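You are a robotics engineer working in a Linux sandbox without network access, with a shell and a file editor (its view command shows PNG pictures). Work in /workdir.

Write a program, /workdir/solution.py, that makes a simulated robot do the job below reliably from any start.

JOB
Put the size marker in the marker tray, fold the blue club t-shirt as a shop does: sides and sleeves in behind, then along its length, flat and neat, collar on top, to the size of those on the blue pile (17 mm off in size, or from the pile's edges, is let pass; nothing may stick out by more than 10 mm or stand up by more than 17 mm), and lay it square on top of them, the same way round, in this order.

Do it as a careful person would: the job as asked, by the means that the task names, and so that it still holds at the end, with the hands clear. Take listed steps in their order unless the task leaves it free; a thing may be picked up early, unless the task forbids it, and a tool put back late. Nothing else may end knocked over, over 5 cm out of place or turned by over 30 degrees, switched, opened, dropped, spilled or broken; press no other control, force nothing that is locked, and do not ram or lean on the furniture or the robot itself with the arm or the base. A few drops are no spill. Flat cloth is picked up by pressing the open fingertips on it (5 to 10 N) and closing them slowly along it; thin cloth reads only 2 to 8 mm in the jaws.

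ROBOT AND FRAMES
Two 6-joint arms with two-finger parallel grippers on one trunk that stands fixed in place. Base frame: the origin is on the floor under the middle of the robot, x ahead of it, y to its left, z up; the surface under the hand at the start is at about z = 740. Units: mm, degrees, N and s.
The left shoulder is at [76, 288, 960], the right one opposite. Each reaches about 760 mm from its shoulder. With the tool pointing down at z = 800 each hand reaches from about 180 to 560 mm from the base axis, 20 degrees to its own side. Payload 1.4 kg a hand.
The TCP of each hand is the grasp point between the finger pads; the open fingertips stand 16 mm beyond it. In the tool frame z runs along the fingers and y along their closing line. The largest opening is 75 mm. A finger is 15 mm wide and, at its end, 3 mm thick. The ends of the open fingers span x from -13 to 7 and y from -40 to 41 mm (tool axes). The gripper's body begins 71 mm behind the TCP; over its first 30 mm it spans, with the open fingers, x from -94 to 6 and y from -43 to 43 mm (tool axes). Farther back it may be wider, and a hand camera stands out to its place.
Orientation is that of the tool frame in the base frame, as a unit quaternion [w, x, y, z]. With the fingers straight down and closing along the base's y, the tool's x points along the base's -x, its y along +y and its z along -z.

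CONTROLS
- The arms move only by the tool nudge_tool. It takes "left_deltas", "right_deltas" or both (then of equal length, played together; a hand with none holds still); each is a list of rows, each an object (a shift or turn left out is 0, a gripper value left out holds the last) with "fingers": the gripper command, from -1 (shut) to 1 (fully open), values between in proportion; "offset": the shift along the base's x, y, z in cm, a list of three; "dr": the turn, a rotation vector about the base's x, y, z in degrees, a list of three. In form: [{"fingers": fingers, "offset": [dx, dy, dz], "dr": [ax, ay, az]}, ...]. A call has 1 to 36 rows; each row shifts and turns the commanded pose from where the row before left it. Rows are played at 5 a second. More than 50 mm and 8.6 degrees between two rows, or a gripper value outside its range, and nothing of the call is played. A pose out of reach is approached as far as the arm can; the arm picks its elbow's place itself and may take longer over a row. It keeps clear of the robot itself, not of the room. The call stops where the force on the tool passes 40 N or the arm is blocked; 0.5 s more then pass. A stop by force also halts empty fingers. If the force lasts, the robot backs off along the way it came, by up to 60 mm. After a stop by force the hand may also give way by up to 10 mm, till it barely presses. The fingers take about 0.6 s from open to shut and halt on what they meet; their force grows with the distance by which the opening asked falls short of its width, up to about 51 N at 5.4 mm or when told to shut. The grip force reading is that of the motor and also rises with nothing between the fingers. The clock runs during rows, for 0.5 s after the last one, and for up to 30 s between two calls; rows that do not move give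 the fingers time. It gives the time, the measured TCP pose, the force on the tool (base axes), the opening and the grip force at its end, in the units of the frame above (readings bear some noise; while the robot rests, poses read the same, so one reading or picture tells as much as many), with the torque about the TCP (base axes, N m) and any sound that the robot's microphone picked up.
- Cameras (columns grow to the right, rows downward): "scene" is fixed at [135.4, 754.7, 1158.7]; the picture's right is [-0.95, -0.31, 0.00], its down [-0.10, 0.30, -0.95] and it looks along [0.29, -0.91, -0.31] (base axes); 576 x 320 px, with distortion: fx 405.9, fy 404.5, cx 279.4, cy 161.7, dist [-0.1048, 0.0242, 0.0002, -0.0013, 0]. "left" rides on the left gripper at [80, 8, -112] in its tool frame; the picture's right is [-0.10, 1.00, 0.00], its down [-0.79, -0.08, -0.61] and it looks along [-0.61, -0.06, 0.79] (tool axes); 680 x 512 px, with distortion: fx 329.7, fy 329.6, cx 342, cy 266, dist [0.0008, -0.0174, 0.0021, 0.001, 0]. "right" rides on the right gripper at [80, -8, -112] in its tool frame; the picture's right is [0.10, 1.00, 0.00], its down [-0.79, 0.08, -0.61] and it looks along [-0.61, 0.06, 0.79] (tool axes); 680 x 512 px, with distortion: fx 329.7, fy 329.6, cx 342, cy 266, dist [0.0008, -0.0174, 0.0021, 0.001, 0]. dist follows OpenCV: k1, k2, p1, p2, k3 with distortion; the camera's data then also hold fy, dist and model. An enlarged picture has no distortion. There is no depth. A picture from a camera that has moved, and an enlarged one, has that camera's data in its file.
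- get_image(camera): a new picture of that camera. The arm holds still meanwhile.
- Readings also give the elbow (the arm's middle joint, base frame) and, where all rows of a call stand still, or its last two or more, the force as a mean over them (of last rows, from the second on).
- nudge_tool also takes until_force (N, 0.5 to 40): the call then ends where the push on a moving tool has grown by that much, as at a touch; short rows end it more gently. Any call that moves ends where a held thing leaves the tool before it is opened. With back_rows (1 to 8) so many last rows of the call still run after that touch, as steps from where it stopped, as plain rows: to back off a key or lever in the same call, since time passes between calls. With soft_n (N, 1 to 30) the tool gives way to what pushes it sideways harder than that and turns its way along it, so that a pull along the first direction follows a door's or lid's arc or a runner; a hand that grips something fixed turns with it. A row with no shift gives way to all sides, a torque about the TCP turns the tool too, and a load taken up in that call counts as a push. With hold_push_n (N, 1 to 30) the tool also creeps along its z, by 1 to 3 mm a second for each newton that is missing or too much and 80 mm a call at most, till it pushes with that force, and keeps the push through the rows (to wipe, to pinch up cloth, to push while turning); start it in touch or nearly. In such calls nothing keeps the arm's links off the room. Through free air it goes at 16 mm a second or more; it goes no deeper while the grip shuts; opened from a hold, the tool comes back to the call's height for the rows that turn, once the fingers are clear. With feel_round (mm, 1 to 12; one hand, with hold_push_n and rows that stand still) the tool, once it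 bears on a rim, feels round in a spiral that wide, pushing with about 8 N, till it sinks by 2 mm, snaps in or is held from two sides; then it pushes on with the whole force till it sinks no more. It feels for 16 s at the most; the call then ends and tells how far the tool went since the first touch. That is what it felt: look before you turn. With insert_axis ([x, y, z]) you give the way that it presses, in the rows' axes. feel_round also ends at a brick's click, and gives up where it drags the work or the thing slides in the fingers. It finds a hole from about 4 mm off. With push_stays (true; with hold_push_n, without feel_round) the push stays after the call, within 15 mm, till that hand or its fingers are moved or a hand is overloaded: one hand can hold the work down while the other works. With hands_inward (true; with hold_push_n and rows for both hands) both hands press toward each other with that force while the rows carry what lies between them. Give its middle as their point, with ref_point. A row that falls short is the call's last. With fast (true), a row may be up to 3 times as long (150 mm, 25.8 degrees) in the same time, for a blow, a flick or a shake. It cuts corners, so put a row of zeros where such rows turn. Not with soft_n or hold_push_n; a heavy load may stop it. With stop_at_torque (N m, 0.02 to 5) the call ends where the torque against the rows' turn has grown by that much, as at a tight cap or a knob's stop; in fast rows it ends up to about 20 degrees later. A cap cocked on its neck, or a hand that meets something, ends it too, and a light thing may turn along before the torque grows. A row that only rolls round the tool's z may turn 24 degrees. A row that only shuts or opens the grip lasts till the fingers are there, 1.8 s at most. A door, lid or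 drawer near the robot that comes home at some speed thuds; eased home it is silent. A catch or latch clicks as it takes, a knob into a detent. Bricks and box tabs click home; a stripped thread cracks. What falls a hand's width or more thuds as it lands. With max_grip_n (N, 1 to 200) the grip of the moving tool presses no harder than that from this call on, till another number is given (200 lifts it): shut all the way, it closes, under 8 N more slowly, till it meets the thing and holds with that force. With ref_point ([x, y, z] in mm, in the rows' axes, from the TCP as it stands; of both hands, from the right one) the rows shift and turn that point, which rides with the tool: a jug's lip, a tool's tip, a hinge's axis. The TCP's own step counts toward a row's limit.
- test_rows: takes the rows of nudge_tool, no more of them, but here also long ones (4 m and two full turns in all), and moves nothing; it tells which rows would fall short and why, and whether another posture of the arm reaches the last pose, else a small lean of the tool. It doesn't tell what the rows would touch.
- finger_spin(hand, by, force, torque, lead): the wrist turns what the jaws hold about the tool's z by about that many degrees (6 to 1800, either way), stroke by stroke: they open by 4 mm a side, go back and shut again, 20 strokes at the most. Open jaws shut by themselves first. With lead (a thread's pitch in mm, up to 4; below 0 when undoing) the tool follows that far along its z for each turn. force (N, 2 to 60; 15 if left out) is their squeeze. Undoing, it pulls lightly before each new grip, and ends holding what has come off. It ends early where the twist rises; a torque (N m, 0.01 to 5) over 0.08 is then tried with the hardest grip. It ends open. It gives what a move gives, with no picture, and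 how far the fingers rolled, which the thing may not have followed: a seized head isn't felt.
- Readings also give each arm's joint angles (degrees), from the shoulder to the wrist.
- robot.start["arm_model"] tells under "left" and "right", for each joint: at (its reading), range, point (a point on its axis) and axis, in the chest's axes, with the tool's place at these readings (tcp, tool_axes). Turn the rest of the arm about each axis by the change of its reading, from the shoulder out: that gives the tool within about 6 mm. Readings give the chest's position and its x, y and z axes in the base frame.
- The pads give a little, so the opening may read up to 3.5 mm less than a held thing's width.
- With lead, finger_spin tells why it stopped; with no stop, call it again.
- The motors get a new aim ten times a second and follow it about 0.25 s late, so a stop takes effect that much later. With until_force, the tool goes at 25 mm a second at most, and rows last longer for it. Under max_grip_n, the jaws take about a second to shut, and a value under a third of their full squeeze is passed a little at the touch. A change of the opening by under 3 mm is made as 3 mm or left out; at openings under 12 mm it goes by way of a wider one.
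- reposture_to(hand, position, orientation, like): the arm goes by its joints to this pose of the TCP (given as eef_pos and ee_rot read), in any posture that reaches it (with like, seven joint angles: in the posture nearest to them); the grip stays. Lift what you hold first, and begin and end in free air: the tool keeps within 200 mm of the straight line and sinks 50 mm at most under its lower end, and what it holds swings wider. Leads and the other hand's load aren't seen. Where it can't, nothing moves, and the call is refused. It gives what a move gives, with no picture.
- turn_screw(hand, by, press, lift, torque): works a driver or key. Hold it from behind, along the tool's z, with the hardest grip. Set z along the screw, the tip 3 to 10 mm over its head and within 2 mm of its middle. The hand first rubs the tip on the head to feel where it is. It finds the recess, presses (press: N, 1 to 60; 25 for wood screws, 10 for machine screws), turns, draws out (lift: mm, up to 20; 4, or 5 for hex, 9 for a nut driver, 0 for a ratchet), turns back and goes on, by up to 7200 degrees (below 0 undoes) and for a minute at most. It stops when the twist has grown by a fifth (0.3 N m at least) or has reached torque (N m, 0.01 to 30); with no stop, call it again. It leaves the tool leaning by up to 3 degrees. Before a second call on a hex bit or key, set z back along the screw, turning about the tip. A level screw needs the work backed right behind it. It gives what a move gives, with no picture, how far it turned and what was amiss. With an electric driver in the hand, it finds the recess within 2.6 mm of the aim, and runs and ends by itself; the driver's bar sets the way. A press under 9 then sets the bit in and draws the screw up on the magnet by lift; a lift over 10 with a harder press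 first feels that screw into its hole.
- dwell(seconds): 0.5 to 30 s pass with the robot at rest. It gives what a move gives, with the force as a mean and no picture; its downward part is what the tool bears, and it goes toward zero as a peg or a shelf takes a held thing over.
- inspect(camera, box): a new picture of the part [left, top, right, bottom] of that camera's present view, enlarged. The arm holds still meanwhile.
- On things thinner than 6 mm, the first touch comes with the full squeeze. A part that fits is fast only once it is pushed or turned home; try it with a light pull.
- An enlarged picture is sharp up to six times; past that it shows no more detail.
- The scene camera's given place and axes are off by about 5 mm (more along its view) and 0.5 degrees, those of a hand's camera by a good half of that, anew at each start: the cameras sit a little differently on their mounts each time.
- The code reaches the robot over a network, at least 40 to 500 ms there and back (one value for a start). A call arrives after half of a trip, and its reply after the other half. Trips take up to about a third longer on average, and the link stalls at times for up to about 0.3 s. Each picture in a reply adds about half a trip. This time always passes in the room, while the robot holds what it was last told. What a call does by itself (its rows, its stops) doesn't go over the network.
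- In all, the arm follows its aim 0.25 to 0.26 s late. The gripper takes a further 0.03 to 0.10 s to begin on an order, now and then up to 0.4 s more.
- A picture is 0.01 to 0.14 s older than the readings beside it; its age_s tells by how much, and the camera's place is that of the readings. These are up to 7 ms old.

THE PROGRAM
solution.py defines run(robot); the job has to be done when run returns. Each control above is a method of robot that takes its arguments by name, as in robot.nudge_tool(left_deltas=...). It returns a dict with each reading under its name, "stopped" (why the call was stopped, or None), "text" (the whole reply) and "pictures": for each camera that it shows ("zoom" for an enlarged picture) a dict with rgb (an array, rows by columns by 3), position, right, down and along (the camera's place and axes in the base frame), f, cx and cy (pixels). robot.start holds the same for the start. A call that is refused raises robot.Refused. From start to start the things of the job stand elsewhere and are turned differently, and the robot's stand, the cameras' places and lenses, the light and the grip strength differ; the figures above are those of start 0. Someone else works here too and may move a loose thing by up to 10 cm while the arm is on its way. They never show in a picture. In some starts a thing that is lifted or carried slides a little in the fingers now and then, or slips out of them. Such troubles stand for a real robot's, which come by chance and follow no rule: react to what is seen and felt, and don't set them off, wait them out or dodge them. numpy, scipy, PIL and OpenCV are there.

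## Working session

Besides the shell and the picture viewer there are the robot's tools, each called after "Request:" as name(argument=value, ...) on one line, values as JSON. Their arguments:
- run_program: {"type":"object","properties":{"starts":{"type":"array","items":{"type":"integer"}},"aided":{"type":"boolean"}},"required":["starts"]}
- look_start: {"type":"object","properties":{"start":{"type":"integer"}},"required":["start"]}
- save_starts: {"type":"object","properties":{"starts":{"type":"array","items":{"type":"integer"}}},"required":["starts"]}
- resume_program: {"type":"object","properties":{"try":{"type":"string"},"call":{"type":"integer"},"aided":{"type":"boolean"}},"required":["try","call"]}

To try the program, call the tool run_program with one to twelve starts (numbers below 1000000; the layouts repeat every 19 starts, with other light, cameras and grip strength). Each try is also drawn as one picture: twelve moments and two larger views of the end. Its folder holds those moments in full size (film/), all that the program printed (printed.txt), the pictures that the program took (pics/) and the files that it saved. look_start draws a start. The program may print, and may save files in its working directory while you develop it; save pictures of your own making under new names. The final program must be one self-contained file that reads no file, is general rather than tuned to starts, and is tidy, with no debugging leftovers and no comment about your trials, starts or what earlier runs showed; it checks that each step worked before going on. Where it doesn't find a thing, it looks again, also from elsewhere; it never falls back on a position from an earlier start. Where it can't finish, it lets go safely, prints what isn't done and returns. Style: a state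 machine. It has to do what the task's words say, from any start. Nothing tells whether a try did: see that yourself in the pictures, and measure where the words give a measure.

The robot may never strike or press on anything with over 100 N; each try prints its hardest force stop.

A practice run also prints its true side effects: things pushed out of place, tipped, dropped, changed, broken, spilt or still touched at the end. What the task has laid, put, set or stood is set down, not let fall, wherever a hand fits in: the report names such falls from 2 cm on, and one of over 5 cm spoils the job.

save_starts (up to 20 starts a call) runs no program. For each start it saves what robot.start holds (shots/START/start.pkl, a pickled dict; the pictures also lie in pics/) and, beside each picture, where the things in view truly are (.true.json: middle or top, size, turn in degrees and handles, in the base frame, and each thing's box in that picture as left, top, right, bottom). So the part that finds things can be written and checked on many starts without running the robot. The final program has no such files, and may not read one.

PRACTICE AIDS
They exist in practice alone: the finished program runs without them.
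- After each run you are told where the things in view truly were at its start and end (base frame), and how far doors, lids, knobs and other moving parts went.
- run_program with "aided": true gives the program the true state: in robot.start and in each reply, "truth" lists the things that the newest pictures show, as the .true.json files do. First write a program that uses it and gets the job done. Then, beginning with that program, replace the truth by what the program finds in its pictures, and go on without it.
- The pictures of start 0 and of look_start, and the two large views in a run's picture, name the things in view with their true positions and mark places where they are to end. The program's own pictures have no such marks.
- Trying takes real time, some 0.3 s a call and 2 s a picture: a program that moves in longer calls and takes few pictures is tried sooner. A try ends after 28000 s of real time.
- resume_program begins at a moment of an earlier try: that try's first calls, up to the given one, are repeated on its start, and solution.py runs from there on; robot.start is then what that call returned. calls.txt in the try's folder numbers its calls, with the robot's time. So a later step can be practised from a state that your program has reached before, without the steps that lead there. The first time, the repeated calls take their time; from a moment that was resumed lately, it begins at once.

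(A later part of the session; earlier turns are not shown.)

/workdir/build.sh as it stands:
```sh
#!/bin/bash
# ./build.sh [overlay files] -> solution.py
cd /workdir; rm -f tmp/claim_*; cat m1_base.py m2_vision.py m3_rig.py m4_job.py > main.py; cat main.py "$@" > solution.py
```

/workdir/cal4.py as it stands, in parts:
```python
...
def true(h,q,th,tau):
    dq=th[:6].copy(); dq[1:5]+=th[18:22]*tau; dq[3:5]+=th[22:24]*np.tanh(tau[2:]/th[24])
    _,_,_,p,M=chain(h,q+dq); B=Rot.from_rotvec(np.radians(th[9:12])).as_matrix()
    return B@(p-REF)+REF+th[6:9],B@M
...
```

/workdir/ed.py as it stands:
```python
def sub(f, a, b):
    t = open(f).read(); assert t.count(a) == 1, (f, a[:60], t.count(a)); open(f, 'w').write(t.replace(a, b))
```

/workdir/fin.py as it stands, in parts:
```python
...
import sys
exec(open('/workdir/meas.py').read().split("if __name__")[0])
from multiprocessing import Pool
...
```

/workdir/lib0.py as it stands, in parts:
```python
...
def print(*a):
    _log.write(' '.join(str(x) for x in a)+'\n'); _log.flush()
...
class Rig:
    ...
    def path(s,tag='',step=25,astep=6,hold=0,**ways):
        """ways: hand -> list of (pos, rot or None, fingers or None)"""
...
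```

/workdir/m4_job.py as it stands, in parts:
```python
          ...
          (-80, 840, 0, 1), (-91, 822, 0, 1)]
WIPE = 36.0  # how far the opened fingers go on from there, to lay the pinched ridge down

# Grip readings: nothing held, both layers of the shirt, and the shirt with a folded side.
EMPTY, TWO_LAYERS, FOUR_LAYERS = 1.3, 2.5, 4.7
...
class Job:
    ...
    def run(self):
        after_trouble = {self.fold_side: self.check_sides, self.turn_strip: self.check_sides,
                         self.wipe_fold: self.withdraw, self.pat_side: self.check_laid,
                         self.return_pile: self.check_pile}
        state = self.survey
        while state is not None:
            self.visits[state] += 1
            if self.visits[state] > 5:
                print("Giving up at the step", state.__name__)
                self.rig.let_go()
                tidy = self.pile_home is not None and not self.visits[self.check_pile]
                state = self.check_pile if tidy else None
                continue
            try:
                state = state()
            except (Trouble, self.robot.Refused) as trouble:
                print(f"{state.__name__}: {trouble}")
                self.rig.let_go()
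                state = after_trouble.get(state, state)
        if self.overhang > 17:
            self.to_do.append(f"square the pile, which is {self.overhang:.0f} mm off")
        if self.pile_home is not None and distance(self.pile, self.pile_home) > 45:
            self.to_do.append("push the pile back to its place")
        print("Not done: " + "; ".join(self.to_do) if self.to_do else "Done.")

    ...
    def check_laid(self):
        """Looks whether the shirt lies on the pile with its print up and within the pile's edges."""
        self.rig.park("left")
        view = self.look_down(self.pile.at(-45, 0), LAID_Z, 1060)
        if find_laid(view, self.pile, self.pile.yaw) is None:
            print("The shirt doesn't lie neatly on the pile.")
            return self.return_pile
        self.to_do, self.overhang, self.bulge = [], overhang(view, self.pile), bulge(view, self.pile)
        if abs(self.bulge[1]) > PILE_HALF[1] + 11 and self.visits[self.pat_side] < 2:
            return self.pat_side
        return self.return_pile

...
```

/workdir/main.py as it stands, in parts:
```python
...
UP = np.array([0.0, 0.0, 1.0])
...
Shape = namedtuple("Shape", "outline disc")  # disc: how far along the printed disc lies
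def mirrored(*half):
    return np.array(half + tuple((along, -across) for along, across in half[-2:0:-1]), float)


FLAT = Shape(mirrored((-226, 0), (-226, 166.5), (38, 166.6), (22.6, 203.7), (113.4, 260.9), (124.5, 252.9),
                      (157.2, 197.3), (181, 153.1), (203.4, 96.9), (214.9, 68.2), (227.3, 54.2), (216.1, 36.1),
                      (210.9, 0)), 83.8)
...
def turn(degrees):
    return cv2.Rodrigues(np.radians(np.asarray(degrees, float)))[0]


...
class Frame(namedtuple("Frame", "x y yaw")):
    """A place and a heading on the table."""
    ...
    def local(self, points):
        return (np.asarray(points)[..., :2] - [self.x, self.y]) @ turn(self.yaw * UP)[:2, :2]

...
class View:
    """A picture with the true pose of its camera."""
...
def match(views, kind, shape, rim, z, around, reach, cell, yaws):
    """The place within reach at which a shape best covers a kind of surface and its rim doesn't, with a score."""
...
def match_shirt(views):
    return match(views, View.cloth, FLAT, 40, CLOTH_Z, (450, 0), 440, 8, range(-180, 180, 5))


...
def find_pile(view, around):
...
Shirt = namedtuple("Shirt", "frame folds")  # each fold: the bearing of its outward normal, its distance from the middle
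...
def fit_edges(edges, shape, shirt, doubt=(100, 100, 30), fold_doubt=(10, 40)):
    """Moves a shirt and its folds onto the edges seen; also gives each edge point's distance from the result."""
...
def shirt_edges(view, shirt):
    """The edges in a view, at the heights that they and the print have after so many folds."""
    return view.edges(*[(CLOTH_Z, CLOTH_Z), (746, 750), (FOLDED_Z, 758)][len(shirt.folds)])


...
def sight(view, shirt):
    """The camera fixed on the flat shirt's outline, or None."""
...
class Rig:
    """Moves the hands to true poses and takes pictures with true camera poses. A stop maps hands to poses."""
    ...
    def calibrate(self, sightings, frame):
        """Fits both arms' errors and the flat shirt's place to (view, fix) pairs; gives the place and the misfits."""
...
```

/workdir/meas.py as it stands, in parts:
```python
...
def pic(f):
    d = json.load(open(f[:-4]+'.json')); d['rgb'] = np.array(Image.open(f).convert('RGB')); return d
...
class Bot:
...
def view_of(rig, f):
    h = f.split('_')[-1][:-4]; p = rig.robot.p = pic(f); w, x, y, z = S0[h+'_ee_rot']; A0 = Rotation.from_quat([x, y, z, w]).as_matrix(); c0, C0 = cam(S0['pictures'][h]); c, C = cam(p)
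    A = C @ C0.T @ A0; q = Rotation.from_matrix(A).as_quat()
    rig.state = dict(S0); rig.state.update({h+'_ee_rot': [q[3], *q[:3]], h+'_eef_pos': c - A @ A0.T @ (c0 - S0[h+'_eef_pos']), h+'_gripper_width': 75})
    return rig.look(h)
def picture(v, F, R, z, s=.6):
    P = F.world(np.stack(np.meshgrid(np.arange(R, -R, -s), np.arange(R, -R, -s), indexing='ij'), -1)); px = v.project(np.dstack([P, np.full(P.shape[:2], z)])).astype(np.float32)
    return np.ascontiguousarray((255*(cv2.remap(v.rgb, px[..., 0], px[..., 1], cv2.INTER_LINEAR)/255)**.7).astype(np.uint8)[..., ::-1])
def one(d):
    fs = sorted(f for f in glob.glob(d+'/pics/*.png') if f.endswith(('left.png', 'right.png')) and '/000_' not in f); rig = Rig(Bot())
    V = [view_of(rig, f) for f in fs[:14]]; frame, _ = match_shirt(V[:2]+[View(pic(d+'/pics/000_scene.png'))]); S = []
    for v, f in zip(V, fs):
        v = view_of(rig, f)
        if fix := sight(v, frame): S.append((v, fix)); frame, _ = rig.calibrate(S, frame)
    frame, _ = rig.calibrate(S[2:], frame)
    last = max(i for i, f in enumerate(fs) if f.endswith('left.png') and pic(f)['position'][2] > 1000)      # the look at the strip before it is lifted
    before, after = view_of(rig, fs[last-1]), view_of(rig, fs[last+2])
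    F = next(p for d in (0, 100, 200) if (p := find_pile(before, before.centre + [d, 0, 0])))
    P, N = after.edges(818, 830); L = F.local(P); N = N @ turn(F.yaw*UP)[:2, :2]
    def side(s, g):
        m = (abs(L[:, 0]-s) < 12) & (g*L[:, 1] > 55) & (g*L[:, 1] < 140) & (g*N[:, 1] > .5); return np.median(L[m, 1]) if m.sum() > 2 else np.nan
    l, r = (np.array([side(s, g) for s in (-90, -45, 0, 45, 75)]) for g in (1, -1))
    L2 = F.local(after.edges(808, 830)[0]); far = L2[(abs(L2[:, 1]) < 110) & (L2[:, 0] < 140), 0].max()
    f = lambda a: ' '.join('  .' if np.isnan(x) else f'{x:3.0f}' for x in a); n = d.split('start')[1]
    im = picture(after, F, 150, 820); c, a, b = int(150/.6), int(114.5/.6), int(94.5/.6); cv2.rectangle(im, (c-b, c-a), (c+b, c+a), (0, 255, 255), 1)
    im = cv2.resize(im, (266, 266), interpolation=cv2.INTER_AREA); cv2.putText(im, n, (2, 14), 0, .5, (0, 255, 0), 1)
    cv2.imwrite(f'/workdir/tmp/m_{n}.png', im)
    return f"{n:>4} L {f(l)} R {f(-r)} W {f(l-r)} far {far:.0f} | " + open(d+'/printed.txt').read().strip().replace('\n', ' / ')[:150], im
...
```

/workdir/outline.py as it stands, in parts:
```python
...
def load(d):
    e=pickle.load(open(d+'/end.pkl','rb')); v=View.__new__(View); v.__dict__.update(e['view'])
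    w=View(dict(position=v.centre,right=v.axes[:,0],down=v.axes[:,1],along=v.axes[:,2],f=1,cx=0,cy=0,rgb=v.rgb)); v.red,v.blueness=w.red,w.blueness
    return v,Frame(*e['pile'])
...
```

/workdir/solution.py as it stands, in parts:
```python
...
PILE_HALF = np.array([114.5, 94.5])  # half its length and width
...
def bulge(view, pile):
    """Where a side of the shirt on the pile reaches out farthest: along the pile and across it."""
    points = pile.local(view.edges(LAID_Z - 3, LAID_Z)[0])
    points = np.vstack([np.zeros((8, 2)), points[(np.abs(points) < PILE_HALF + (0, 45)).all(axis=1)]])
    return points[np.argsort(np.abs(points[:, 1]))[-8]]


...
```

```bash
cd /workdir && for d in runs/073_start*; do echo -n "${d#*start} "; grep 'TIPS last' $d/log.txt | sed 's/.*neck/neck/'; done; for d in runs/073_start*; do echo -n "${d#*start} "; grep 'PILES last' $d/log.txt; done; python3 - <<'E'
import json,glob
f=sorted(glob.glob('/workdir/shots/3/pics/*scene*.true.json'))[0]
for o in json.load(open(f)) if isinstance(json.load(open(f)),list) else json.load(open(f)).get('things',[]): print(json.dumps(o)[:600])
E
```

```text
182 neck [99, -19] top 840.0 mid 817.0 corners [96, -96, 98, 78, -110, 87, -121, -72]
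187 neck [106, -7] top 835.0 mid 816.0 corners [101, 93, -106, 90, -111, -77, 105, -85]
188 neck [97, -14] top 834.0 mid 814.0 corners [85, -100, 86, 96, -113, 94, -125, -83]
190 neck [103, 0] top 836.0 mid 816.0 corners [94, -93, 101, 90, -113, 87, -113, -86]
191 neck [111, -4] top 838.0 mid 816.0 corners [101, -94, 105, 86, -110, 84, -109, -92]
192 neck [106, -23] top 837.0 mid 815.0 corners [101, 77, -112, 85, -111, -84, 99, -100]
193 neck [103, -10] top 838.0 mid 815.0 corners [92, 97, -112, 87, -117, -74, 100, -90]
194 neck [87, 13] top 835.0 mid 817.0 corners [95, -71, 79, 101, -124, 83, -114, -82]
195 neck [100, -12] top 837.0 mid 815.0 corners [98, -86, 85, 95, -120, 82, -114, -85]
197 neck [105, -5] top 836.0 mid 816.0 corners [95, 94, -117, 88, -111, -86, 104, -82]
198 neck [111, -11] top 839.0 mid 816.0 corners [110, -81, 100, 85, -115, 72, -111, -86]
199 neck [108, -20] top 837.0 mid 815.0 corners [102, -95, 96, 88, -105, 85, -112, -83]
182 PILES last [3, 0, -1] [11, -2, 2] [5, -8, -1] from home [-4, 13]
187 PILES last [0, 1, 0] [9, -8, 3] [2, -16, 0] from home [-1, 21]
188 PILES last [2, 0, -1] [9, 10, 0] [4, 3, -3] from home [-2, -3]
190 PILES last [1, -3, 1] [8, 4, 2] [3, 4, 0] from home [-6, -9]
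191 PILES last [-2, 4, -3] [5, 9, -2] [0, 11, -4] from home [2, -11]
192 PILES last [1, 5, 0] [5, 5, 1] [-1, 4, -1] from home [7, -3]
193 PILES last [0, 1, -1] [6, 5, 1] [-1, -3, -2] from home [1, 4]
194 PILES last [0, -3, -3] [8, 7, 0] [2, -1, -3] from home [-2, -2]
195 PILES last [3, 3, -1] [11, 11, 1] [5, 10, -1] from home [18, -10]
197 PILES last [0, 0, 0] [6, 2, 1] [-1, -6, -1] from home [1, 6]
198 PILES last [2, -6, -2] [10, -5, -2] [5, -4, -3] from home [-13, 15]
199 PILES last [-2, 2, 0] [5, 11, 1] [0, 2, -2] from home [0, -1]
{"name": "size marker", "centre": [292.0, -254.0, 812.0], "size": [60.0, 38.0, 20.0], "yaw": -92.0, "tilt": 0, "foot_top_z": [802.0, 822.0], "box": [270, 171, 285, 187]}
{"name": "tray", "top": [555.0, -325.0, 744.0], "size": [112.0, 82.0], "yaw": -90.0}
{"name": "blue club t-shirt", "centre": [484.0, 123.0, 742.0], "corners": [[629.0, 359.0, 743.0], [275.0, 318.0, 742.0], [234.0, -13.0, 742.0], [566.0, -141.0, 743.0]], "top_z": 748.0, "own_corners": [[275.0, 318.0, 742.0], [234.0, -13.0, 742.0], [566.0, -141.0, 743.0], [629.0, 359.0, 743.0]], "lies_open": 1.0, "neck": [685.0, 98.0, 742.0], "box": [25, 223, 307, 336]}
{"name": "folded club t-shirt", "centre": [337.0, -256.0, 792.0], "size": [189.0, 229.0, 21.0], "yaw": -92.0, "tilt": 0, "foot_top_z": [782.0, 802.0], "box": [215, 172, 304, 201]}
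{"name": "folded club t-shirt", "centre": [343.0, -252.0, 771.0], "size": [189.0, 229.0, 21.0], "yaw": -90.0, "tilt": 0, "foot_top_z": [758.0, 783.0], "box": [214, 188, 304, 210]}
{"name": "folded club t-shirt", "centre": [337.0, -260.0, 750.0], "size": [189.0, 229.0, 21.0], "yaw": -93.0, "tilt": 0, "foot_top_z": [738.0, 762.0], "box": [217, 195, 304, 217]}
{"name": "marker tray", "centre": [555.0, -325.0, 748.0], "size": [120.0, 90.0, 16.0], "yaw": -90.0, "tilt": 0, "foot_top_z": [740.0, 756.0], "box": [176, 182, 203, 203]}
```

```bash
cd /workdir && python3 - <<'E'
from ed import sub
sub('m4_job.py', '''        if abs(self.bulge[1]) > PILE_HALF[1] + 11 and self.visits[self.pat_side] < 2:
''', '''        if abs(self.bulge[1]) > PILE_HALF[1] + LET_PASS / 2 and self.visits[self.pat_side] < 2:
''')
sub('m4_job.py', '''        if self.overhang > 17:
''', '''        if self.overhang > LET_PASS:
''')
sub('m4_job.py', '''WIPE = 36.0  # how far the opened fingers go on from there, to lay the pinched ridge down
''', '''WIPE = 36.0      # how far the opened fingers go on from there, to lay the pinched ridge down
LET_PASS = 17.0  # how far the laid shirt may be off in size, or from the pile's edges
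''')
E
./build.sh && awk 'length>120' solution.py | wc -l && python3 dry.py 1,16 2>&1 | tail -4 && ./build.sh && cp solution.py keep/solution_075.py
```

```text
0
Done.
== 1 calls 107 rows 1076 cpu 9 room 2 ({'lay_on_pile': 23, 'withdraw': 2}, array([ 0., 40.]))
Done.
== 16 calls 106 rows 1060 cpu 7 room 2 ({'wipe_fold': 37, 'withdraw': 2}, array([ 0., 20.]))
```

Request:
run_program(starts=[262,263,264,265,266,267,268,269,270,271,272,273])

```text
start 262: the program ran to its end; ended at 357 s after 162 calls; force stops 0; side effects: none; picture: runs/075_start262/film.png
truly, at the start (base frame, mm): size marker middle [282.0, -316.0, 812.0], turned -88.0 degrees; tray top [555.0, -325.0, 744.0], turned -90.0 degrees; blue club t-shirt middle [506.0, 99.0, 742.0], its own corners (two of the hem, then the upper outer ends) [[246.0, 216.0, 742.0], [313.0, -110.0, 742.0], [669.0, -125.0, 743.0], [568.0, 369.0, 743.0]], the middle of its top edge [705.0, 140.0, 742.0], 100% lying open; folded club t-shirt middle [327.0, -315.0, 792.0], turned -88.0 degrees; folded club t-shirt middle [335.0, -307.0, 771.0], turned -86.0 degrees; folded club t-shirt middle [329.0, -316.0, 750.0], turned -89.0 degrees; marker tray middle [555.0, -325.0, 748.0], turned -90.0 degrees
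truly, at the end (base frame, mm): size marker middle [556.0, -325.0, 754.0], turned 1.0 degrees; tray top [555.0, -325.0, 744.0], turned -90.0 degrees; blue club t-shirt middle [309.0, -321.0, 817.0], its own corners (two of the hem, then the upper outer ends) [[405.0, -262.0, 809.0], [391.0, -322.0, 819.0], [352.0, -261.0, 827.0], [382.0, -313.0, 810.0]], the middle of its top edge [414.0, -350.0, 804.0], 28% lying open; folded club t-shirt middle [323.0, -325.0, 792.0], turned -88.0 degrees; folded club t-shirt middle [330.0, -319.0, 771.0], turned -87.0 degrees; folded club t-shirt middle [325.0, -321.0, 750.0], turned -89.0 degrees; marker tray middle [555.0, -325.0, 748.0], turned -90.0 degrees
Done.

start 263: the program ran to its end; ended at 365 s after 183 calls; force stops 0; side effects: none; picture: runs/075_start263/film.png
truly, at the start (base frame, mm): size marker middle [274.0, -232.0, 812.0], turned -90.0 degrees; tray top [555.0, -275.0, 744.0], turned -90.0 degrees; blue club t-shirt middle [478.0, 165.0, 742.0], its own corners (two of the hem, then the upper outer ends) [[245.0, 329.0, 742.0], [248.0, -4.0, 742.0], [595.0, -86.0, 743.0], [590.0, 418.0, 743.0]], the middle of its top edge [681.0, 167.0, 742.0], 100% lying open; folded club t-shirt middle [319.0, -234.0, 792.0], turned -90.0 degrees; folded club t-shirt middle [327.0, -228.0, 771.0], turned -89.0 degrees; folded club t-shirt middle [319.0, -237.0, 750.0], turned -92.0 degrees; marker tray middle [555.0, -275.0, 748.0], turned -90.0 degrees
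truly, at the end (base frame, mm): size marker middle [558.0, -274.0, 754.0], turned -180.0 degrees; tray top [555.0, -275.0, 744.0], turned -90.0 degrees; blue club t-shirt middle [303.0, -234.0, 815.0], its own corners (two of the hem, then the upper outer ends) [[393.0, -212.0, 815.0], [387.0, -287.0, 811.0], [338.0, -164.0, 824.0], [370.0, -245.0, 807.0]], the middle of its top edge [425.0, -248.0, 803.0], 28% lying open; folded club t-shirt middle [313.0, -240.0, 792.0], turned -91.0 degrees; folded club t-shirt middle [326.0, -241.0, 771.0], turned -89.0 degrees; folded club t-shirt middle [319.0, -245.0, 750.0], turned -92.0 degrees; marker tray middle [555.0, -275.0, 748.0], turned -90.0 degrees
Done.

start 264: the program ran to its end; ended at 382 s after 159 calls; force stops 0; side effects: none; picture: runs/075_start264/film.png
truly, at the start (base frame, mm): size marker middle [289.0, -290.0, 812.0], turned -82.0 degrees; tray top [555.0, -325.0, 744.0], turned -90.0 degrees; blue club t-shirt middle [470.0, 109.0, 742.0], its own corners (two of the hem, then the upper outer ends) [[211.0, 228.0, 742.0], [274.0, -98.0, 742.0], [631.0, -117.0, 743.0], [534.0, 378.0, 743.0]], the middle of its top edge [669.0, 148.0, 742.0], 100% lying open; folded club t-shirt middle [334.0, -285.0, 792.0], turned -82.0 degrees; folded club t-shirt middle [340.0, -274.0, 771.0], turned -81.0 degrees; folded club t-shirt middle [336.0, -282.0, 750.0], turned -84.0 degrees; marker tray middle [555.0, -325.0, 748.0], turned -90.0 degrees
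truly, at the end (base frame, mm): size marker middle [554.0, -326.0, 754.0], turned -1.0 degrees; tray top [555.0, -325.0, 744.0], turned -90.0 degrees; blue club t-shirt middle [320.0, -285.0, 816.0], its own corners (two of the hem, then the upper outer ends) [[400.0, -259.0, 815.0], [408.0, -308.0, 813.0], [359.0, -215.0, 820.0], [396.0, -310.0, 816.0]], the middle of its top edge [439.0, -292.0, 804.0], 27% lying open; folded club t-shirt middle [334.0, -285.0, 792.0], turned -82.0 degrees; folded club t-shirt middle [341.0, -274.0, 771.0], turned -81.0 degrees; folded club t-shirt middle [336.0, -282.0, 750.0], turned -83.0 degrees; marker tray middle [555.0, -325.0, 748.0], turned -90.0 degrees
move_marker: the size marker is no longer where it was
Done.

start 265: the program ran to its end; ended at 288 s after 143 calls; force stops 0; side effects: none; picture: runs/075_start265/film.png
truly, at the start (base frame, mm): size marker middle [301.0, -294.0, 812.0], turned -78.0 degrees; tray top [555.0, -325.0, 744.0], turned -90.0 degrees; blue club t-shirt middle [471.0, 100.0, 742.0], its own corners (two of the hem, then the upper outer ends) [[226.0, 246.0, 742.0], [255.0, -86.0, 742.0], [608.0, -141.0, 743.0], [563.0, 362.0, 743.0]], the middle of its top edge [673.0, 118.0, 742.0], 100% lying open; folded club t-shirt middle [346.0, -286.0, 792.0], turned -78.0 degrees; folded club t-shirt middle [351.0, -275.0, 771.0], turned -77.0 degrees; folded club t-shirt middle [348.0, -282.0, 750.0], turned -80.0 degrees; marker tray middle [555.0, -325.0, 748.0], turned -90.0 degrees
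truly, at the end (base frame, mm): size marker middle [557.0, -327.0, 754.0], turned 0.0 degrees; tray top [555.0, -325.0, 744.0], turned -90.0 degrees; blue club t-shirt middle [328.0, -291.0, 817.0], its own corners (two of the hem, then the upper outer ends) [[419.0, -241.0, 814.0], [411.0, -277.0, 825.0], [362.0, -235.0, 817.0], [390.0, -262.0, 819.0]], the middle of its top edge [439.0, -290.0, 804.0], 27% lying open; folded club t-shirt middle [346.0, -286.0, 792.0], turned -78.0 degrees; folded club t-shirt middle [351.0, -275.0, 771.0], turned -77.0 degrees; folded club t-shirt middle [348.0, -282.0, 750.0], turned -80.0 degrees; marker tray middle [555.0, -325.0, 748.0], turned -90.0 degrees
Done.

start 266: the program ran to its end; ended at 412 s after 177 calls; force stops 0; side effects: none; picture: runs/075_start266/film.png
truly, at the start (base frame, mm): size marker middle [284.0, -279.0, 812.0], turned -88.0 degrees; tray top [555.0, -275.0, 744.0], turned -90.0 degrees; blue club t-shirt middle [505.0, 131.0, 742.0], its own corners (two of the hem, then the upper outer ends) [[273.0, 297.0, 742.0], [274.0, -36.0, 742.0], [621.0, -121.0, 743.0], [619.0, 384.0, 743.0]], the middle of its top edge [708.0, 132.0, 742.0], 100% lying open; folded club t-shirt middle [330.0, -278.0, 792.0], turned -88.0 degrees; folded club t-shirt middle [337.0, -271.0, 771.0], turned -87.0 degrees; folded club t-shirt middle [331.0, -279.0, 750.0], turned -90.0 degrees; marker tray middle [555.0, -275.0, 748.0], turned -90.0 degrees
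truly, at the end (base frame, mm): size marker middle [559.0, -279.0, 754.0], turned -1.0 degrees; tray top [555.0, -275.0, 744.0], turned -90.0 degrees; blue club t-shirt middle [313.0, -281.0, 815.0], its own corners (two of the hem, then the upper outer ends) [[401.0, -215.0, 808.0], [410.0, -337.0, 811.0], [356.0, -229.0, 816.0], [391.0, -296.0, 809.0]], the middle of its top edge [430.0, -307.0, 804.0], 29% lying open; folded club t-shirt middle [323.0, -287.0, 792.0], turned -90.0 degrees; folded club t-shirt middle [331.0, -279.0, 771.0], turned -87.0 degrees; folded club t-shirt middle [325.0, -281.0, 750.0], turned -89.0 degrees; marker tray middle [555.0, -275.0, 748.0], turned -90.0 degrees
Done.

start 267: the program ran to its end; ended at 416 s after 190 calls; force stops 0; side effects: none; picture: runs/075_start267/film.png
truly, at the start (base frame, mm): size marker middle [302.0, -280.0, 812.0], turned -77.0 degrees; tray top [555.0, -275.0, 744.0], turned -90.0 degrees; blue club t-shirt middle [430.0, 162.0, 742.0], its own corners (two of the hem, then the upper outer ends) [[184.0, 307.0, 742.0], [215.0, -25.0, 742.0], [568.0, -78.0, 743.0], [521.0, 424.0, 743.0]], the middle of its top edge [632.0, 181.0, 742.0], 100% lying open; folded club t-shirt middle [347.0, -270.0, 792.0], turned -76.0 degrees; folded club t-shirt middle [352.0, -261.0, 771.0], turned -75.0 degrees; folded club t-shirt middle [348.0, -266.0, 750.0], turned -78.0 degrees; marker tray middle [555.0, -275.0, 748.0], turned -90.0 degrees
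truly, at the end (base frame, mm): size marker middle [558.0, -275.0, 754.0], turned 1.0 degrees; tray top [555.0, -275.0, 744.0], turned -90.0 degrees; blue club t-shirt middle [335.0, -276.0, 815.0], its own corners (two of the hem, then the upper outer ends) [[414.0, -218.0, 814.0], [437.0, -303.0, 811.0], [386.0, -230.0, 819.0], [419.0, -263.0, 809.0]], the middle of its top edge [448.0, -272.0, 804.0], 29% lying open; folded club t-shirt middle [346.0, -277.0, 792.0], turned -77.0 degrees; folded club t-shirt middle [354.0, -269.0, 771.0], turned -75.0 degrees; folded club t-shirt middle [349.0, -269.0, 750.0], turned -77.0 degrees; marker tray middle [555.0, -275.0, 748.0], turned -90.0 degrees
move_marker: the size marker is no longer where it was
Done.

start 268: the program ran to its end; ended at 395 s after 158 calls; force stops 0; side effects: none; picture: runs/075_start268/film.png
truly, at the start (base frame, mm): size marker middle [253.0, -257.0, 812.0], turned -92.0 degrees; tray top [505.0, -275.0, 744.0], turned -90.0 degrees; blue club t-shirt middle [412.0, 132.0, 742.0], its own corners (two of the hem, then the upper outer ends) [[180.0, 298.0, 742.0], [181.0, -35.0, 742.0], [528.0, -120.0, 743.0], [526.0, 385.0, 743.0]], the middle of its top edge [615.0, 133.0, 742.0], 100% lying open; folded club t-shirt middle [299.0, -260.0, 792.0], turned -92.0 degrees; folded club t-shirt middle [304.0, -256.0, 771.0], turned -91.0 degrees; folded club t-shirt middle [298.0, -264.0, 750.0], turned -94.0 degrees; marker tray middle [505.0, -275.0, 748.0], turned -90.0 degrees
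truly, at the end (base frame, mm): size marker middle [508.0, -279.0, 754.0], turned -180.0 degrees; tray top [505.0, -275.0, 744.0], turned -90.0 degrees; blue club t-shirt middle [292.0, -261.0, 816.0], its own corners (two of the hem, then the upper outer ends) [[384.0, -218.0, 813.0], [382.0, -311.0, 811.0], [330.0, -207.0, 816.0], [357.0, -250.0, 808.0]], the middle of its top edge [410.0, -277.0, 804.0], 27% lying open; folded club t-shirt middle [303.0, -265.0, 792.0], turned -93.0 degrees; folded club t-shirt middle [308.0, -267.0, 771.0], turned -92.0 degrees; folded club t-shirt middle [302.0, -268.0, 750.0], turned -94.0 degrees; marker tray middle [505.0, -275.0, 748.0], turned -90.0 degrees
Done.

start 269: the program ran to its end; ended at 324 s after 151 calls; force stops 0; side effects: none; picture: runs/075_start269/film.png
truly, at the start (base frame, mm): size marker middle [292.0, -254.0, 812.0], turned -92.0 degrees; tray top [555.0, -325.0, 744.0], turned -90.0 degrees; blue club t-shirt middle [484.0, 123.0, 742.0], its own corners (two of the hem, then the upper outer ends) [[275.0, 317.0, 742.0], [234.0, -13.0, 742.0], [566.0, -142.0, 743.0], [629.0, 359.0, 743.0]], the middle of its top edge [685.0, 98.0, 742.0], 100% lying open; folded club t-shirt middle [337.0, -256.0, 792.0], turned -92.0 degrees; folded club t-shirt middle [343.0, -252.0, 771.0], turned -90.0 degrees; folded club t-shirt middle [337.0, -260.0, 750.0], turned -93.0 degrees; marker tray middle [555.0, -325.0, 748.0], turned -90.0 degrees
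truly, at the end (base frame, mm): size marker middle [558.0, -327.0, 754.0], turned -178.0 degrees; tray top [555.0, -325.0, 744.0], turned -90.0 degrees; blue club t-shirt middle [323.0, -250.0, 818.0], its own corners (two of the hem, then the upper outer ends) [[400.0, -221.0, 824.0], [404.0, -239.0, 818.0], [371.0, -188.0, 835.0], [392.0, -219.0, 817.0]], the middle of its top edge [438.0, -279.0, 804.0], 27% lying open; folded club t-shirt middle [339.0, -256.0, 792.0], turned -92.0 degrees; folded club t-shirt middle [345.0, -252.0, 771.0], turned -90.0 degrees; folded club t-shirt middle [339.0, -260.0, 750.0], turned -93.0 degrees; marker tray middle [555.0, -325.0, 748.0], turned -90.0 degrees
Done.

start 270: the program ran to its end; ended at 323 s after 145 calls; force stops 0; side effects: none; picture: runs/075_start270/film.png
truly, at the start (base frame, mm): size marker middle [328.0, -300.0, 812.0], turned -87.0 degrees; tray top [605.0, -375.0, 744.0], turned -90.0 degrees; blue club t-shirt middle [513.0, 96.0, 742.0], its own corners (two of the hem, then the upper outer ends) [[259.0, 225.0, 742.0], [309.0, -104.0, 742.0], [665.0, -136.0, 743.0], [588.0, 363.0, 743.0]], the middle of its top edge [714.0, 127.0, 742.0], 100% lying open; folded club t-shirt middle [373.0, -299.0, 792.0], turned -87.0 degrees; folded club t-shirt middle [381.0, -291.0, 771.0], turned -86.0 degrees; folded club t-shirt middle [376.0, -300.0, 750.0], turned -89.0 degrees; marker tray middle [605.0, -375.0, 748.0], turned -90.0 degrees
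truly, at the end (base frame, mm): size marker middle [607.0, -374.0, 754.0], turned 0.0 degrees; tray top [605.0, -375.0, 744.0], turned -90.0 degrees; blue club t-shirt middle [360.0, -292.0, 816.0], its own corners (two of the hem, then the upper outer ends) [[454.0, -244.0, 812.0], [454.0, -335.0, 809.0], [397.0, -233.0, 816.0], [420.0, -276.0, 807.0]], the middle of its top edge [475.0, -295.0, 804.0], 27% lying open; folded club t-shirt middle [374.0, -299.0, 792.0], turned -87.0 degrees; folded club t-shirt middle [381.0, -291.0, 771.0], turned -86.0 degrees; folded club t-shirt middle [376.0, -300.0, 750.0], turned -89.0 degrees
Done.

start 271: the program ran to its end; ended at 374 s after 185 calls; force stops 0; side effects: none; picture: runs/075_start271/film.png
truly, at the start (base frame, mm): size marker middle [255.0, -299.0, 812.0], turned -87.0 degrees; tray top [505.0, -275.0, 744.0], turned -90.0 degrees; blue club t-shirt middle [429.0, 168.0, 742.0], its own corners (two of the hem, then the upper outer ends) [[202.0, 340.0, 742.0], [194.0, 7.0, 742.0], [538.0, -87.0, 743.0], [550.0, 417.0, 743.0]], the middle of its top edge [632.0, 163.0, 742.0], 100% lying open; folded club t-shirt middle [300.0, -297.0, 792.0], turned -87.0 degrees; folded club t-shirt middle [307.0, -289.0, 771.0], turned -86.0 degrees; folded club t-shirt middle [302.0, -297.0, 750.0], turned -88.0 degrees; marker tray middle [505.0, -275.0, 748.0], turned -90.0 degrees
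truly, at the end (base frame, mm): size marker middle [506.0, -275.0, 754.0], turned -1.0 degrees; tray top [505.0, -275.0, 744.0], turned -90.0 degrees; blue club t-shirt middle [306.0, -308.0, 816.0], its own corners (two of the hem, then the upper outer ends) [[389.0, -265.0, 813.0], [391.0, -319.0, 818.0], [351.0, -257.0, 817.0], [372.0, -308.0, 805.0]], the middle of its top edge [425.0, -317.0, 804.0], 28% lying open; folded club t-shirt middle [319.0, -311.0, 792.0], turned -88.0 degrees; folded club t-shirt middle [323.0, -301.0, 771.0], turned -84.0 degrees; folded club t-shirt middle [317.0, -301.0, 750.0], turned -86.0 degrees; marker tray middle [505.0, -275.0, 748.0], turned -90.0 degrees
Done.

start 272: the program ran to its end; ended at 429 s after 196 calls; force stops 0; side effects: none; picture: runs/075_start272/film.png
truly, at the start (base frame, mm): size marker middle [256.0, -283.0, 812.0], turned -97.0 degrees; tray top [505.0, -275.0, 744.0], turned -90.0 degrees; blue club t-shirt middle [464.0, 171.0, 742.0], its own corners (two of the hem, then the upper outer ends) [[187.0, 241.0, 742.0], [309.0, -69.0, 742.0], [663.0, -22.0, 743.0], [478.0, 448.0, 743.0]], the middle of its top edge [653.0, 245.0, 742.0], 100% lying open; folded club t-shirt middle [301.0, -289.0, 792.0], turned -97.0 degrees; folded club t-shirt middle [307.0, -290.0, 771.0], turned -96.0 degrees; folded club t-shirt middle [301.0, -297.0, 750.0], turned -98.0 degrees; marker tray middle [505.0, -275.0, 748.0], turned -90.0 degrees
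truly, at the end (base frame, mm): size marker middle [505.0, -276.0, 754.0], turned 179.0 degrees; tray top [505.0, -275.0, 744.0], turned -90.0 degrees; blue club t-shirt middle [299.0, -291.0, 816.0], its own corners (two of the hem, then the upper outer ends) [[409.0, -258.0, 813.0], [385.0, -340.0, 816.0], [345.0, -243.0, 816.0], [363.0, -284.0, 807.0]], the middle of its top edge [411.0, -312.0, 804.0], 27% lying open; folded club t-shirt middle [307.0, -300.0, 792.0], turned -99.0 degrees; folded club t-shirt middle [313.0, -301.0, 771.0], turned -96.0 degrees; folded club t-shirt middle [307.0, -300.0, 750.0], turned -98.0 degrees; marker tray middle [505.0, -275.0, 748.0], turned -90.0 degrees
Done.

start 273: the program ran to its end; ended at 408 s after 163 calls; force stops 0; side effects: none; picture: runs/075_start273/film.png
truly, at the start (base frame, mm): size marker middle [295.0, -206.0, 812.0], turned -95.0 degrees; tray top [555.0, -325.0, 744.0], turned -90.0 degrees; blue club t-shirt middle [477.0, 132.0, 742.0], its own corners (two of the hem, then the upper outer ends) [[234.0, 281.0, 742.0], [259.0, -51.0, 742.0], [610.0, -111.0, 743.0], [573.0, 393.0, 743.0]], the middle of its top edge [679.0, 148.0, 742.0], 100% lying open; folded club t-shirt middle [340.0, -211.0, 792.0], turned -95.0 degrees; folded club t-shirt middle [346.0, -209.0, 771.0], turned -94.0 degrees; folded club t-shirt middle [340.0, -217.0, 750.0], turned -96.0 degrees; marker tray middle [555.0, -325.0, 748.0], turned -90.0 degrees
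truly, at the end (base frame, mm): size marker middle [558.0, -325.0, 754.0], turned 180.0 degrees; tray top [555.0, -325.0, 744.0], turned -90.0 degrees; blue club t-shirt middle [329.0, -204.0, 816.0], its own corners (two of the hem, then the upper outer ends) [[420.0, -140.0, 804.0], [421.0, -263.0, 812.0], [383.0, -152.0, 817.0], [394.0, -187.0, 808.0]], the middle of its top edge [444.0, -242.0, 804.0], 30% lying open; folded club t-shirt middle [342.0, -208.0, 792.0], turned -96.0 degrees; folded club t-shirt middle [347.0, -208.0, 771.0], turned -94.0 degrees; folded club t-shirt middle [341.0, -216.0, 750.0], turned -96.0 degrees; marker tray middle [555.0, -325.0, 748.0], turned -90.0 degrees
Done.
```

```bash
cd /workdir; python3 meas.py 075; cp tmp/a.png tmp/first.png; python3 fin.py 075 "262:323,-325,-88 263:313,-240,-91 264:334,-285,-82 265:346,-286,-78 266:323,-287,-90 267:346,-277,-77 268:303,-265,-93 269:339,-256,-92 270:374,-299,-87 271:319,-311,-88 272:307,-300,-99 273:342,-208,-96"; python3 -c "
import cv2,numpy as np
cv2.imwrite('tmp/b.png',np.vstack([cv2.imread('tmp/first.png'),cv2.imread('tmp/a.png')]))"
```

```text
 262 L  86  86  88  94  97 R  84  86  91  98 102 W 169 171 179 192 199 far 112 | Done.
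 263 L  97  98 100 101  97 R  99 100 103  97  83 W 196 199 203 198 179 far 122 | Done.
 264 L  86  85  87  93  94 R  80  85  90  93   . W 166 170 177 186   . far 116 | move_marker: the size marker is no longer where it was / Done.
 265 L  82  84  86  86  73 R  86  89  94 100   . W 169 173 179 186   . far 115 | Done.
 266 L  89  93  99 109 111 R  88  90  93  93  96 W 177 184 193 202 207 far 122 | Done.
 267 L  90  92  96 105 110 R  83  88  95 101 104 W 172 180 191 206 214 far 121 | move_marker: the size marker is no longer where it was / Done.
 268 L  89  90  92  96  94 R  93  95  98  92  85 W 181 184 190 188 179 far 120 | Done.
 269 L  86  88  87  90  87 R  84  85  88  92  96 W 170 172 175 182 184 far 119 | Done.
 270 L  90  91  93  95  95 R  82  85  85  87   . W 173 175 178 182   . far 118 | Done.
 271 L  87  91  99 108 101 R  89  91  94  90  87 W 176 182 193 198 189 far 122 | Done.
 272 L  96 101 106 108 105 R  94  96 101  95  80 W 190 198 207 203 184 far 129 | Done.
 273 L  92  93 101 107  90 R  89  87  91  94  96 W 181 180 191 201 186 far 121 | Done.
 262 looks 2 L  83  84  87  92  96 R  86  88  93  99 100 W 169 172 180 191 195 far 106
 263 looks 4 L  97 100 101 103 103 R   .  80  82  81  82 W   . 180 183 184 184 far 136
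 264 looks 1 L  90  89  94 100 101 R  78  81  85  87   . W 167 170 179 187   . far 106
 265 looks 1 L  83  87  89  88  71 R  85  87  92  96   . W 169 175 181 184   . far 105
 266 looks 4 L  86  90  98 103 108 R   .  87  91  94  97 W   . 177 189 197 205 far 123
 267 looks 4 L  83  84  88  99 106 R  91  95 102 105 106 W 174 180 190 204 212 far 120
 268 looks 2 L  82  83  87  89  87 R  94  91  91  90  89 W 176 174 178 178 176 far 116
 269 looks 1 L  78  81  81  83  82 R  91  91  93  98 102 W 169 172 174 181 184 far 122
 270 looks 1 L  91  92  94  97  98 R  82  83  84  85   . W 173 175 178 182   . far 123
 271 looks 3 L  80  82  92  98  89 R 101  99  96  95  96 W 181 182 188 193 185 far 111
 272 looks 4 L  90  93  97 101 100 R   .  86  87  88  86 W   . 178 184 189 186 far 131
 273 looks 3 L  92  91  96 106  91 R  91  91  94  94  95 W 183 182 190 200 187 far 129
```

View /workdir/tmp/b.png

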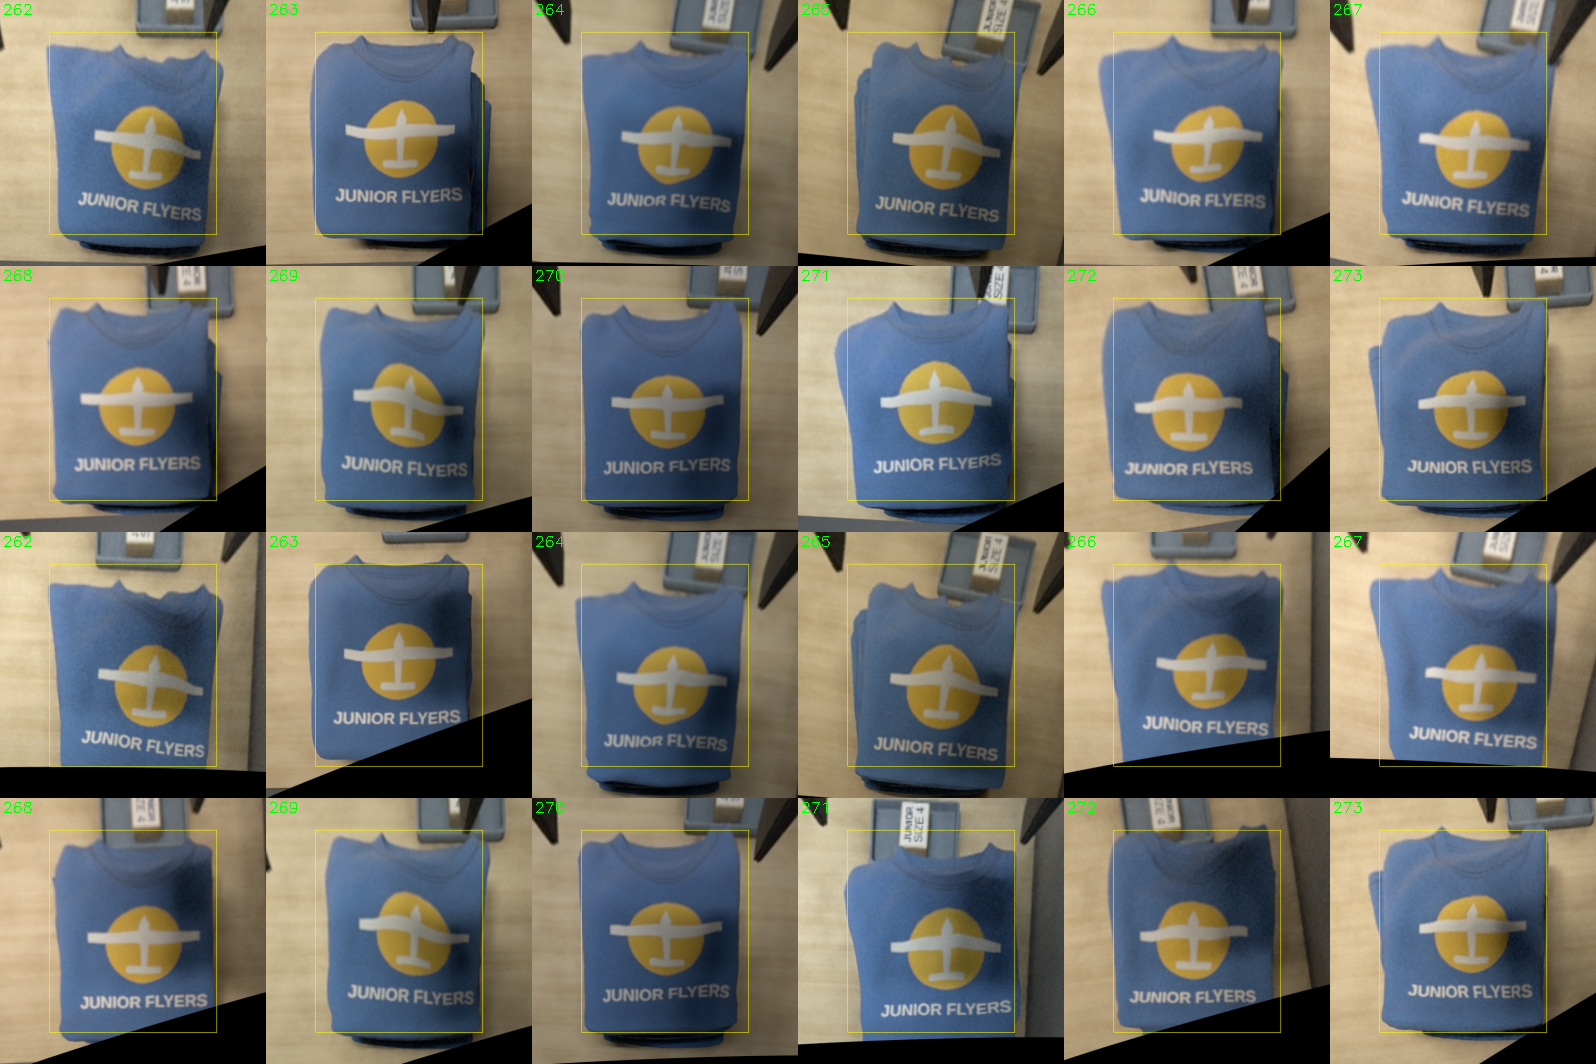

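```bash
cd /workdir; sed -n '128,150p' runs/075_start267/calls.txt | cut -c1-260; ls runs | sed 's/_start.*//' | uniq -c | tail -22 | tr '\n' ' '; grep -n "lay_on_pile\|FOUND\|PINCH\|TIPS\|BULGE" runs/073_start190/log.txt | cut -c1-220; nproc
```

```text
128 263.5 s nudge_tool
129 265.7 s nudge_tool
130 266.9 s nudge_tool
131 271.5 s nudge_tool
132 275.3 s nudge_tool
133 277.1 s dwell
134 277.3 s get_image
135 282.6 s nudge_tool
136 283.7 s nudge_tool
137 285.2 s nudge_tool
138 288.7 s nudge_tool
139 292.1 s nudge_tool
140 293.3 s nudge_tool
141 294.4 s nudge_tool
142 297.4 s nudge_tool
143 299.4 s dwell
144 299.6 s get_image
145 305.2 s nudge_tool
146 307.0 s dwell
147 307.4 s get_image
148 307.8 s get_image
149 312.0 s nudge_tool
150 313.2 s nudge_tool
     12 054       1 055       1 056       1 057       1 058      12 059       1 060       1 061       1 062       1 063       1 064       1 065       1 066       1 067       1 068      12 069       1 070       1 071       1 072      12 073      12 074      12 075 42:FOUND 1 [507.4 131.    0.3] [] off [-0.  -0.1  0. ]
43:TIPS m0 own [-226, 167, -226, -166, 121, -253, 121, 252] neck [209, 0] top 748.0
53:FOUND 2 [457.6 110.7  88.2] [] off [ 5.2 -0.2  3.2]
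54:TIPS m0 own [-224, 165, -222, -167, 122, -250, 122, 253] neck [209, 2] top 747.0
61:PINCH ([183, 87], [185, 81], 4.3) ([-212, 93], [-212, 91], 4.7)
67:FOUND 3 [373.9 116.2  88.9] [88.9 84.8] off [-2.1  2.9  0.7]
68:TIPS m1 own [-224, 26, -220, -167, 126, -251, 107, -70] neck [210, 3] top 760.0
75:PINCH ([188, -77], [189, -81], 2.9) ([-211, -85], [-212, -89], 3.4)
81:FOUND 4 [372.2 114.7  88.6] [ 88.7  84.9 -88.9  99.2] off [-11.6  -1.3  -0.3]
82:TIPS m2 own [-224, 19, -219, -42, 118, 50, 112, -74] neck [207, -4] top 764.0
105:131 [lay_on_pile/look_from/travel] t=268.1 rt=4  | l [275, 175, 1019] F[0, 0, -1] w74.5 | r [327, -107, 1021] F[0, 1, 1] w74.9
106:FOUND 5 [475.1  25.6   3.1] [ 88.9  86.2 -88.8  92.4] off [ 5.1  5.6 -2.9]
107:TIPS m2 own [-225, 21, -223, -44, 117, 50, 105, -73] neck [204, -6] top 762.0
108:135 [lay_on_pile/travel] t=274.0 rt=4  | l [447, 90, 820] F[0, 0, 1] w63.5 | r [456, -47, 823] F[-1, 0, 0] w63.7
109:136 [lay_on_pile/pinch_up/lower] t=275.1 rt=1  | l [450, 87, 776] F[0, 0, 2] w63.5 | r [459, -43, 773] F[0, -1, 1] w63.7
110:137 [lay_on_pile/pinch_up/lower] t=276.3 rt=12  | l [453, 86, 747] F[-2, 2, 9] w63.5 | r [460, -41, 745] F[0, 0, 5] w63.7
112:138 [lay_on_pile/pinch/press] t=296.5 rt=410  | l [462, 77, 746] F[-1, 1, 10] w6.8 | r [464, -42, 744] F[1, 0, 10] w7.0
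113:PINCH ([-21, 66], [-11, 52], 6.8) ([-21, -67], [-15, -67], 7.0)
114:139 [lay_on_pile/carry] t=300.6 rt=80  | l [466, 95, 1008] F[0, -2, -1] w6.8 | r [474, -40, 1017] F[0, 1, -2] w7.0
115:TIPS hang own [-13, 17, -24, -12, 16, 37, -33, -4] neck [11, -24] top 1044.0 mid 932.0 corners [59, -90, 29, 71, -44, 68, -62, -52]
116:141 [lay_on_pile/carry] t=304.6 rt=58  | l [466, -148, 1030] F[-4, 1, -1] w6.8 | r [470, -279, 1026] F[4, -1, 2] w7.0
117:TIPS hang own [-9, 27, -13, -2, 9, 48, -21, 8] neck [31, 1] top 1055.0 mid 947.0 corners [56, -80, 40, 82, -37, 82, -4, -89]
118:143 [lay_on_pile/carry] t=309.7 rt=89  | l [279, -155, 881] F[1, -1, 0] w6.7 | r [276, -283, 880] F[1, -1, 1] w7.0
119:144 [lay_on_pile/carry] t=311.8 rt=47  | l [241, -151, 824] F[-1, 3, 1] w6.7 | r [243, -283, 824] F[0, 0, 2] w7.0
120:145 [lay_on_pile/release/set_fingers] t=313.0 rt=22  | l [241, -150, 823] F[0, 1, 1] w25.6 | r [243, -284, 823] F[1, 0, 1] w25.9
123:TIPS laid own [86, 41, 67, -2, 33, 52, 47, 13] neck [103, -1] top 836.0 mid 816.0 corners [94, -94, 101, 90, -112, 88, -113, -85]
127:BULGE [ 37.8 101.4]
131:TIPS end own [85, 43, 66, 0, 31, 53, 46, 14] neck [102, 1] top 836.0 mid 816.0 corners [94, -92, 99, 92, -114, 87, -113, -86]
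142:TIPS last own [85, 42, 67, -2, 33, 51, 47, 13] neck [103, 0] top 836.0 mid 816.0 corners [94, -93, 101, 90, -113, 87, -113, -86]
2
```

```bash
cd /workdir && cat > flare.py <<'E'
# flare.py RUN..: strip before lifting vs laid widths -> tmp/flare/<run>_<n>.pkl
import sys
exec(open('/workdir/meas.py').read().split("def one")[0])
from multiprocessing import Pool
os.makedirs('/workdir/tmp/flare', exist_ok=True)
def sides(P, N, F, ss, lo=50):
    L = F.local(P); N = N @ turn(F.yaw*UP)[:2, :2]
    def side(s, g):
        m = (abs(L[:, 0]-s) < 12) & (g*L[:, 1] > lo) & (g*L[:, 1] < 140) & (g*N[:, 1] > .5); return g*np.median(L[m, 1]) if m.sum() > 2 else np.nan
    return [np.array([side(s, g) for s in ss]) for g in (1, -1)]
def one(d):
    out = '/workdir/tmp/flare/'+d.split('/')[-1]+'.pkl'
    if os.path.exists(out): return
    try:
        fs = sorted(f for f in glob.glob(d+'/pics/*.png') if f.endswith(('left.png', 'right.png')) and '/000_' not in f); rig = Rig(Bot())
        V = [view_of(rig, f) for f in fs[:14]]; frame, _ = match_shirt(V[:2]+[View(pic(d+'/pics/000_scene.png'))]); S = []
        for v, f in zip(V, fs):
            v = view_of(rig, f)
            if fix := sight(v, frame): S.append((v, fix)); frame, _ = rig.calibrate(S, frame)
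        frame, _ = rig.calibrate(S[2:], frame)
        last = max(i for i, f in enumerate(fs) if f.endswith('left.png') and pic(f)['position'][2] > 1000)
        before, after = view_of(rig, fs[last-1]), view_of(rig, fs[last+2]); SV = [view_of(rig, fs[last]), view_of(rig, fs[last+1])]
        F = next(p for k in (0, 100, 200) if (p := find_pile(before, before.centre + [k, 0, 0])))
        STRIP = Shape(mirrored((-226, 0), (-226, 92), (200, 86), (227, 54), (211, 0)), 83.8)
        g, _ = match(SV, View.cloth, STRIP, 20, 750, (470, 0), 200, 4, range(-15, 25, 3)); guess = Shirt(g, [(88.6, 86), (-88.6, 90)])
        edges = [shirt_edges(v, guess) for v in SV]; joint, _ = fit_edges(tuple(np.vstack(p) for p in zip(*edges)), FLAT, guess, fold_doubt=(3, 10))
        fits = [fit_edges(e, FLAT, joint)[0] for e in edges]; sh = Shirt(Frame(*np.mean([f.frame for f in fits], 0)), np.mean([f.folds for f in fits], 0))
        ss = (-205, -120, -21, 60, 120, 170); R = np.nanmean([sides(*e, f.frame, ss) for e, f in zip(edges, fits)], 0)
        l, r = sides(*after.edges(818, 830), F, (-90, -45, 0, 45, 75), 55)
        pickle.dump(dict(name=d.split('/')[-1], shirt=(tuple(sh.frame), sh.folds), strip=R, l=l, r=r, pile=tuple(F), wall=None, im=picture(SV[0], sh.frame, 250, 750, 1.5)[:, 70:-70], im2=picture(SV[1], sh.frame, 250, 750, 1.5)[:, 70:-70], laid=picture(after, F, 150, 820, 1.2)), open(out, 'wb'))
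    except Exception as e: print(d, repr(e)[:100], flush=True)
with Pool(2) as p: p.map(one, [d for r in sys.argv[1:] for d in sorted(glob.glob(f'/workdir/runs/{r}_start*'))], 1)
E
time OMP_NUM_THREADS=1 python3 -W ignore flare.py 075 074 073 069 059 054 050; ls tmp/flare | wc -l
```

```text
84
real	2m16.608s
user	4m21.823s
sys	0m2.549s
```

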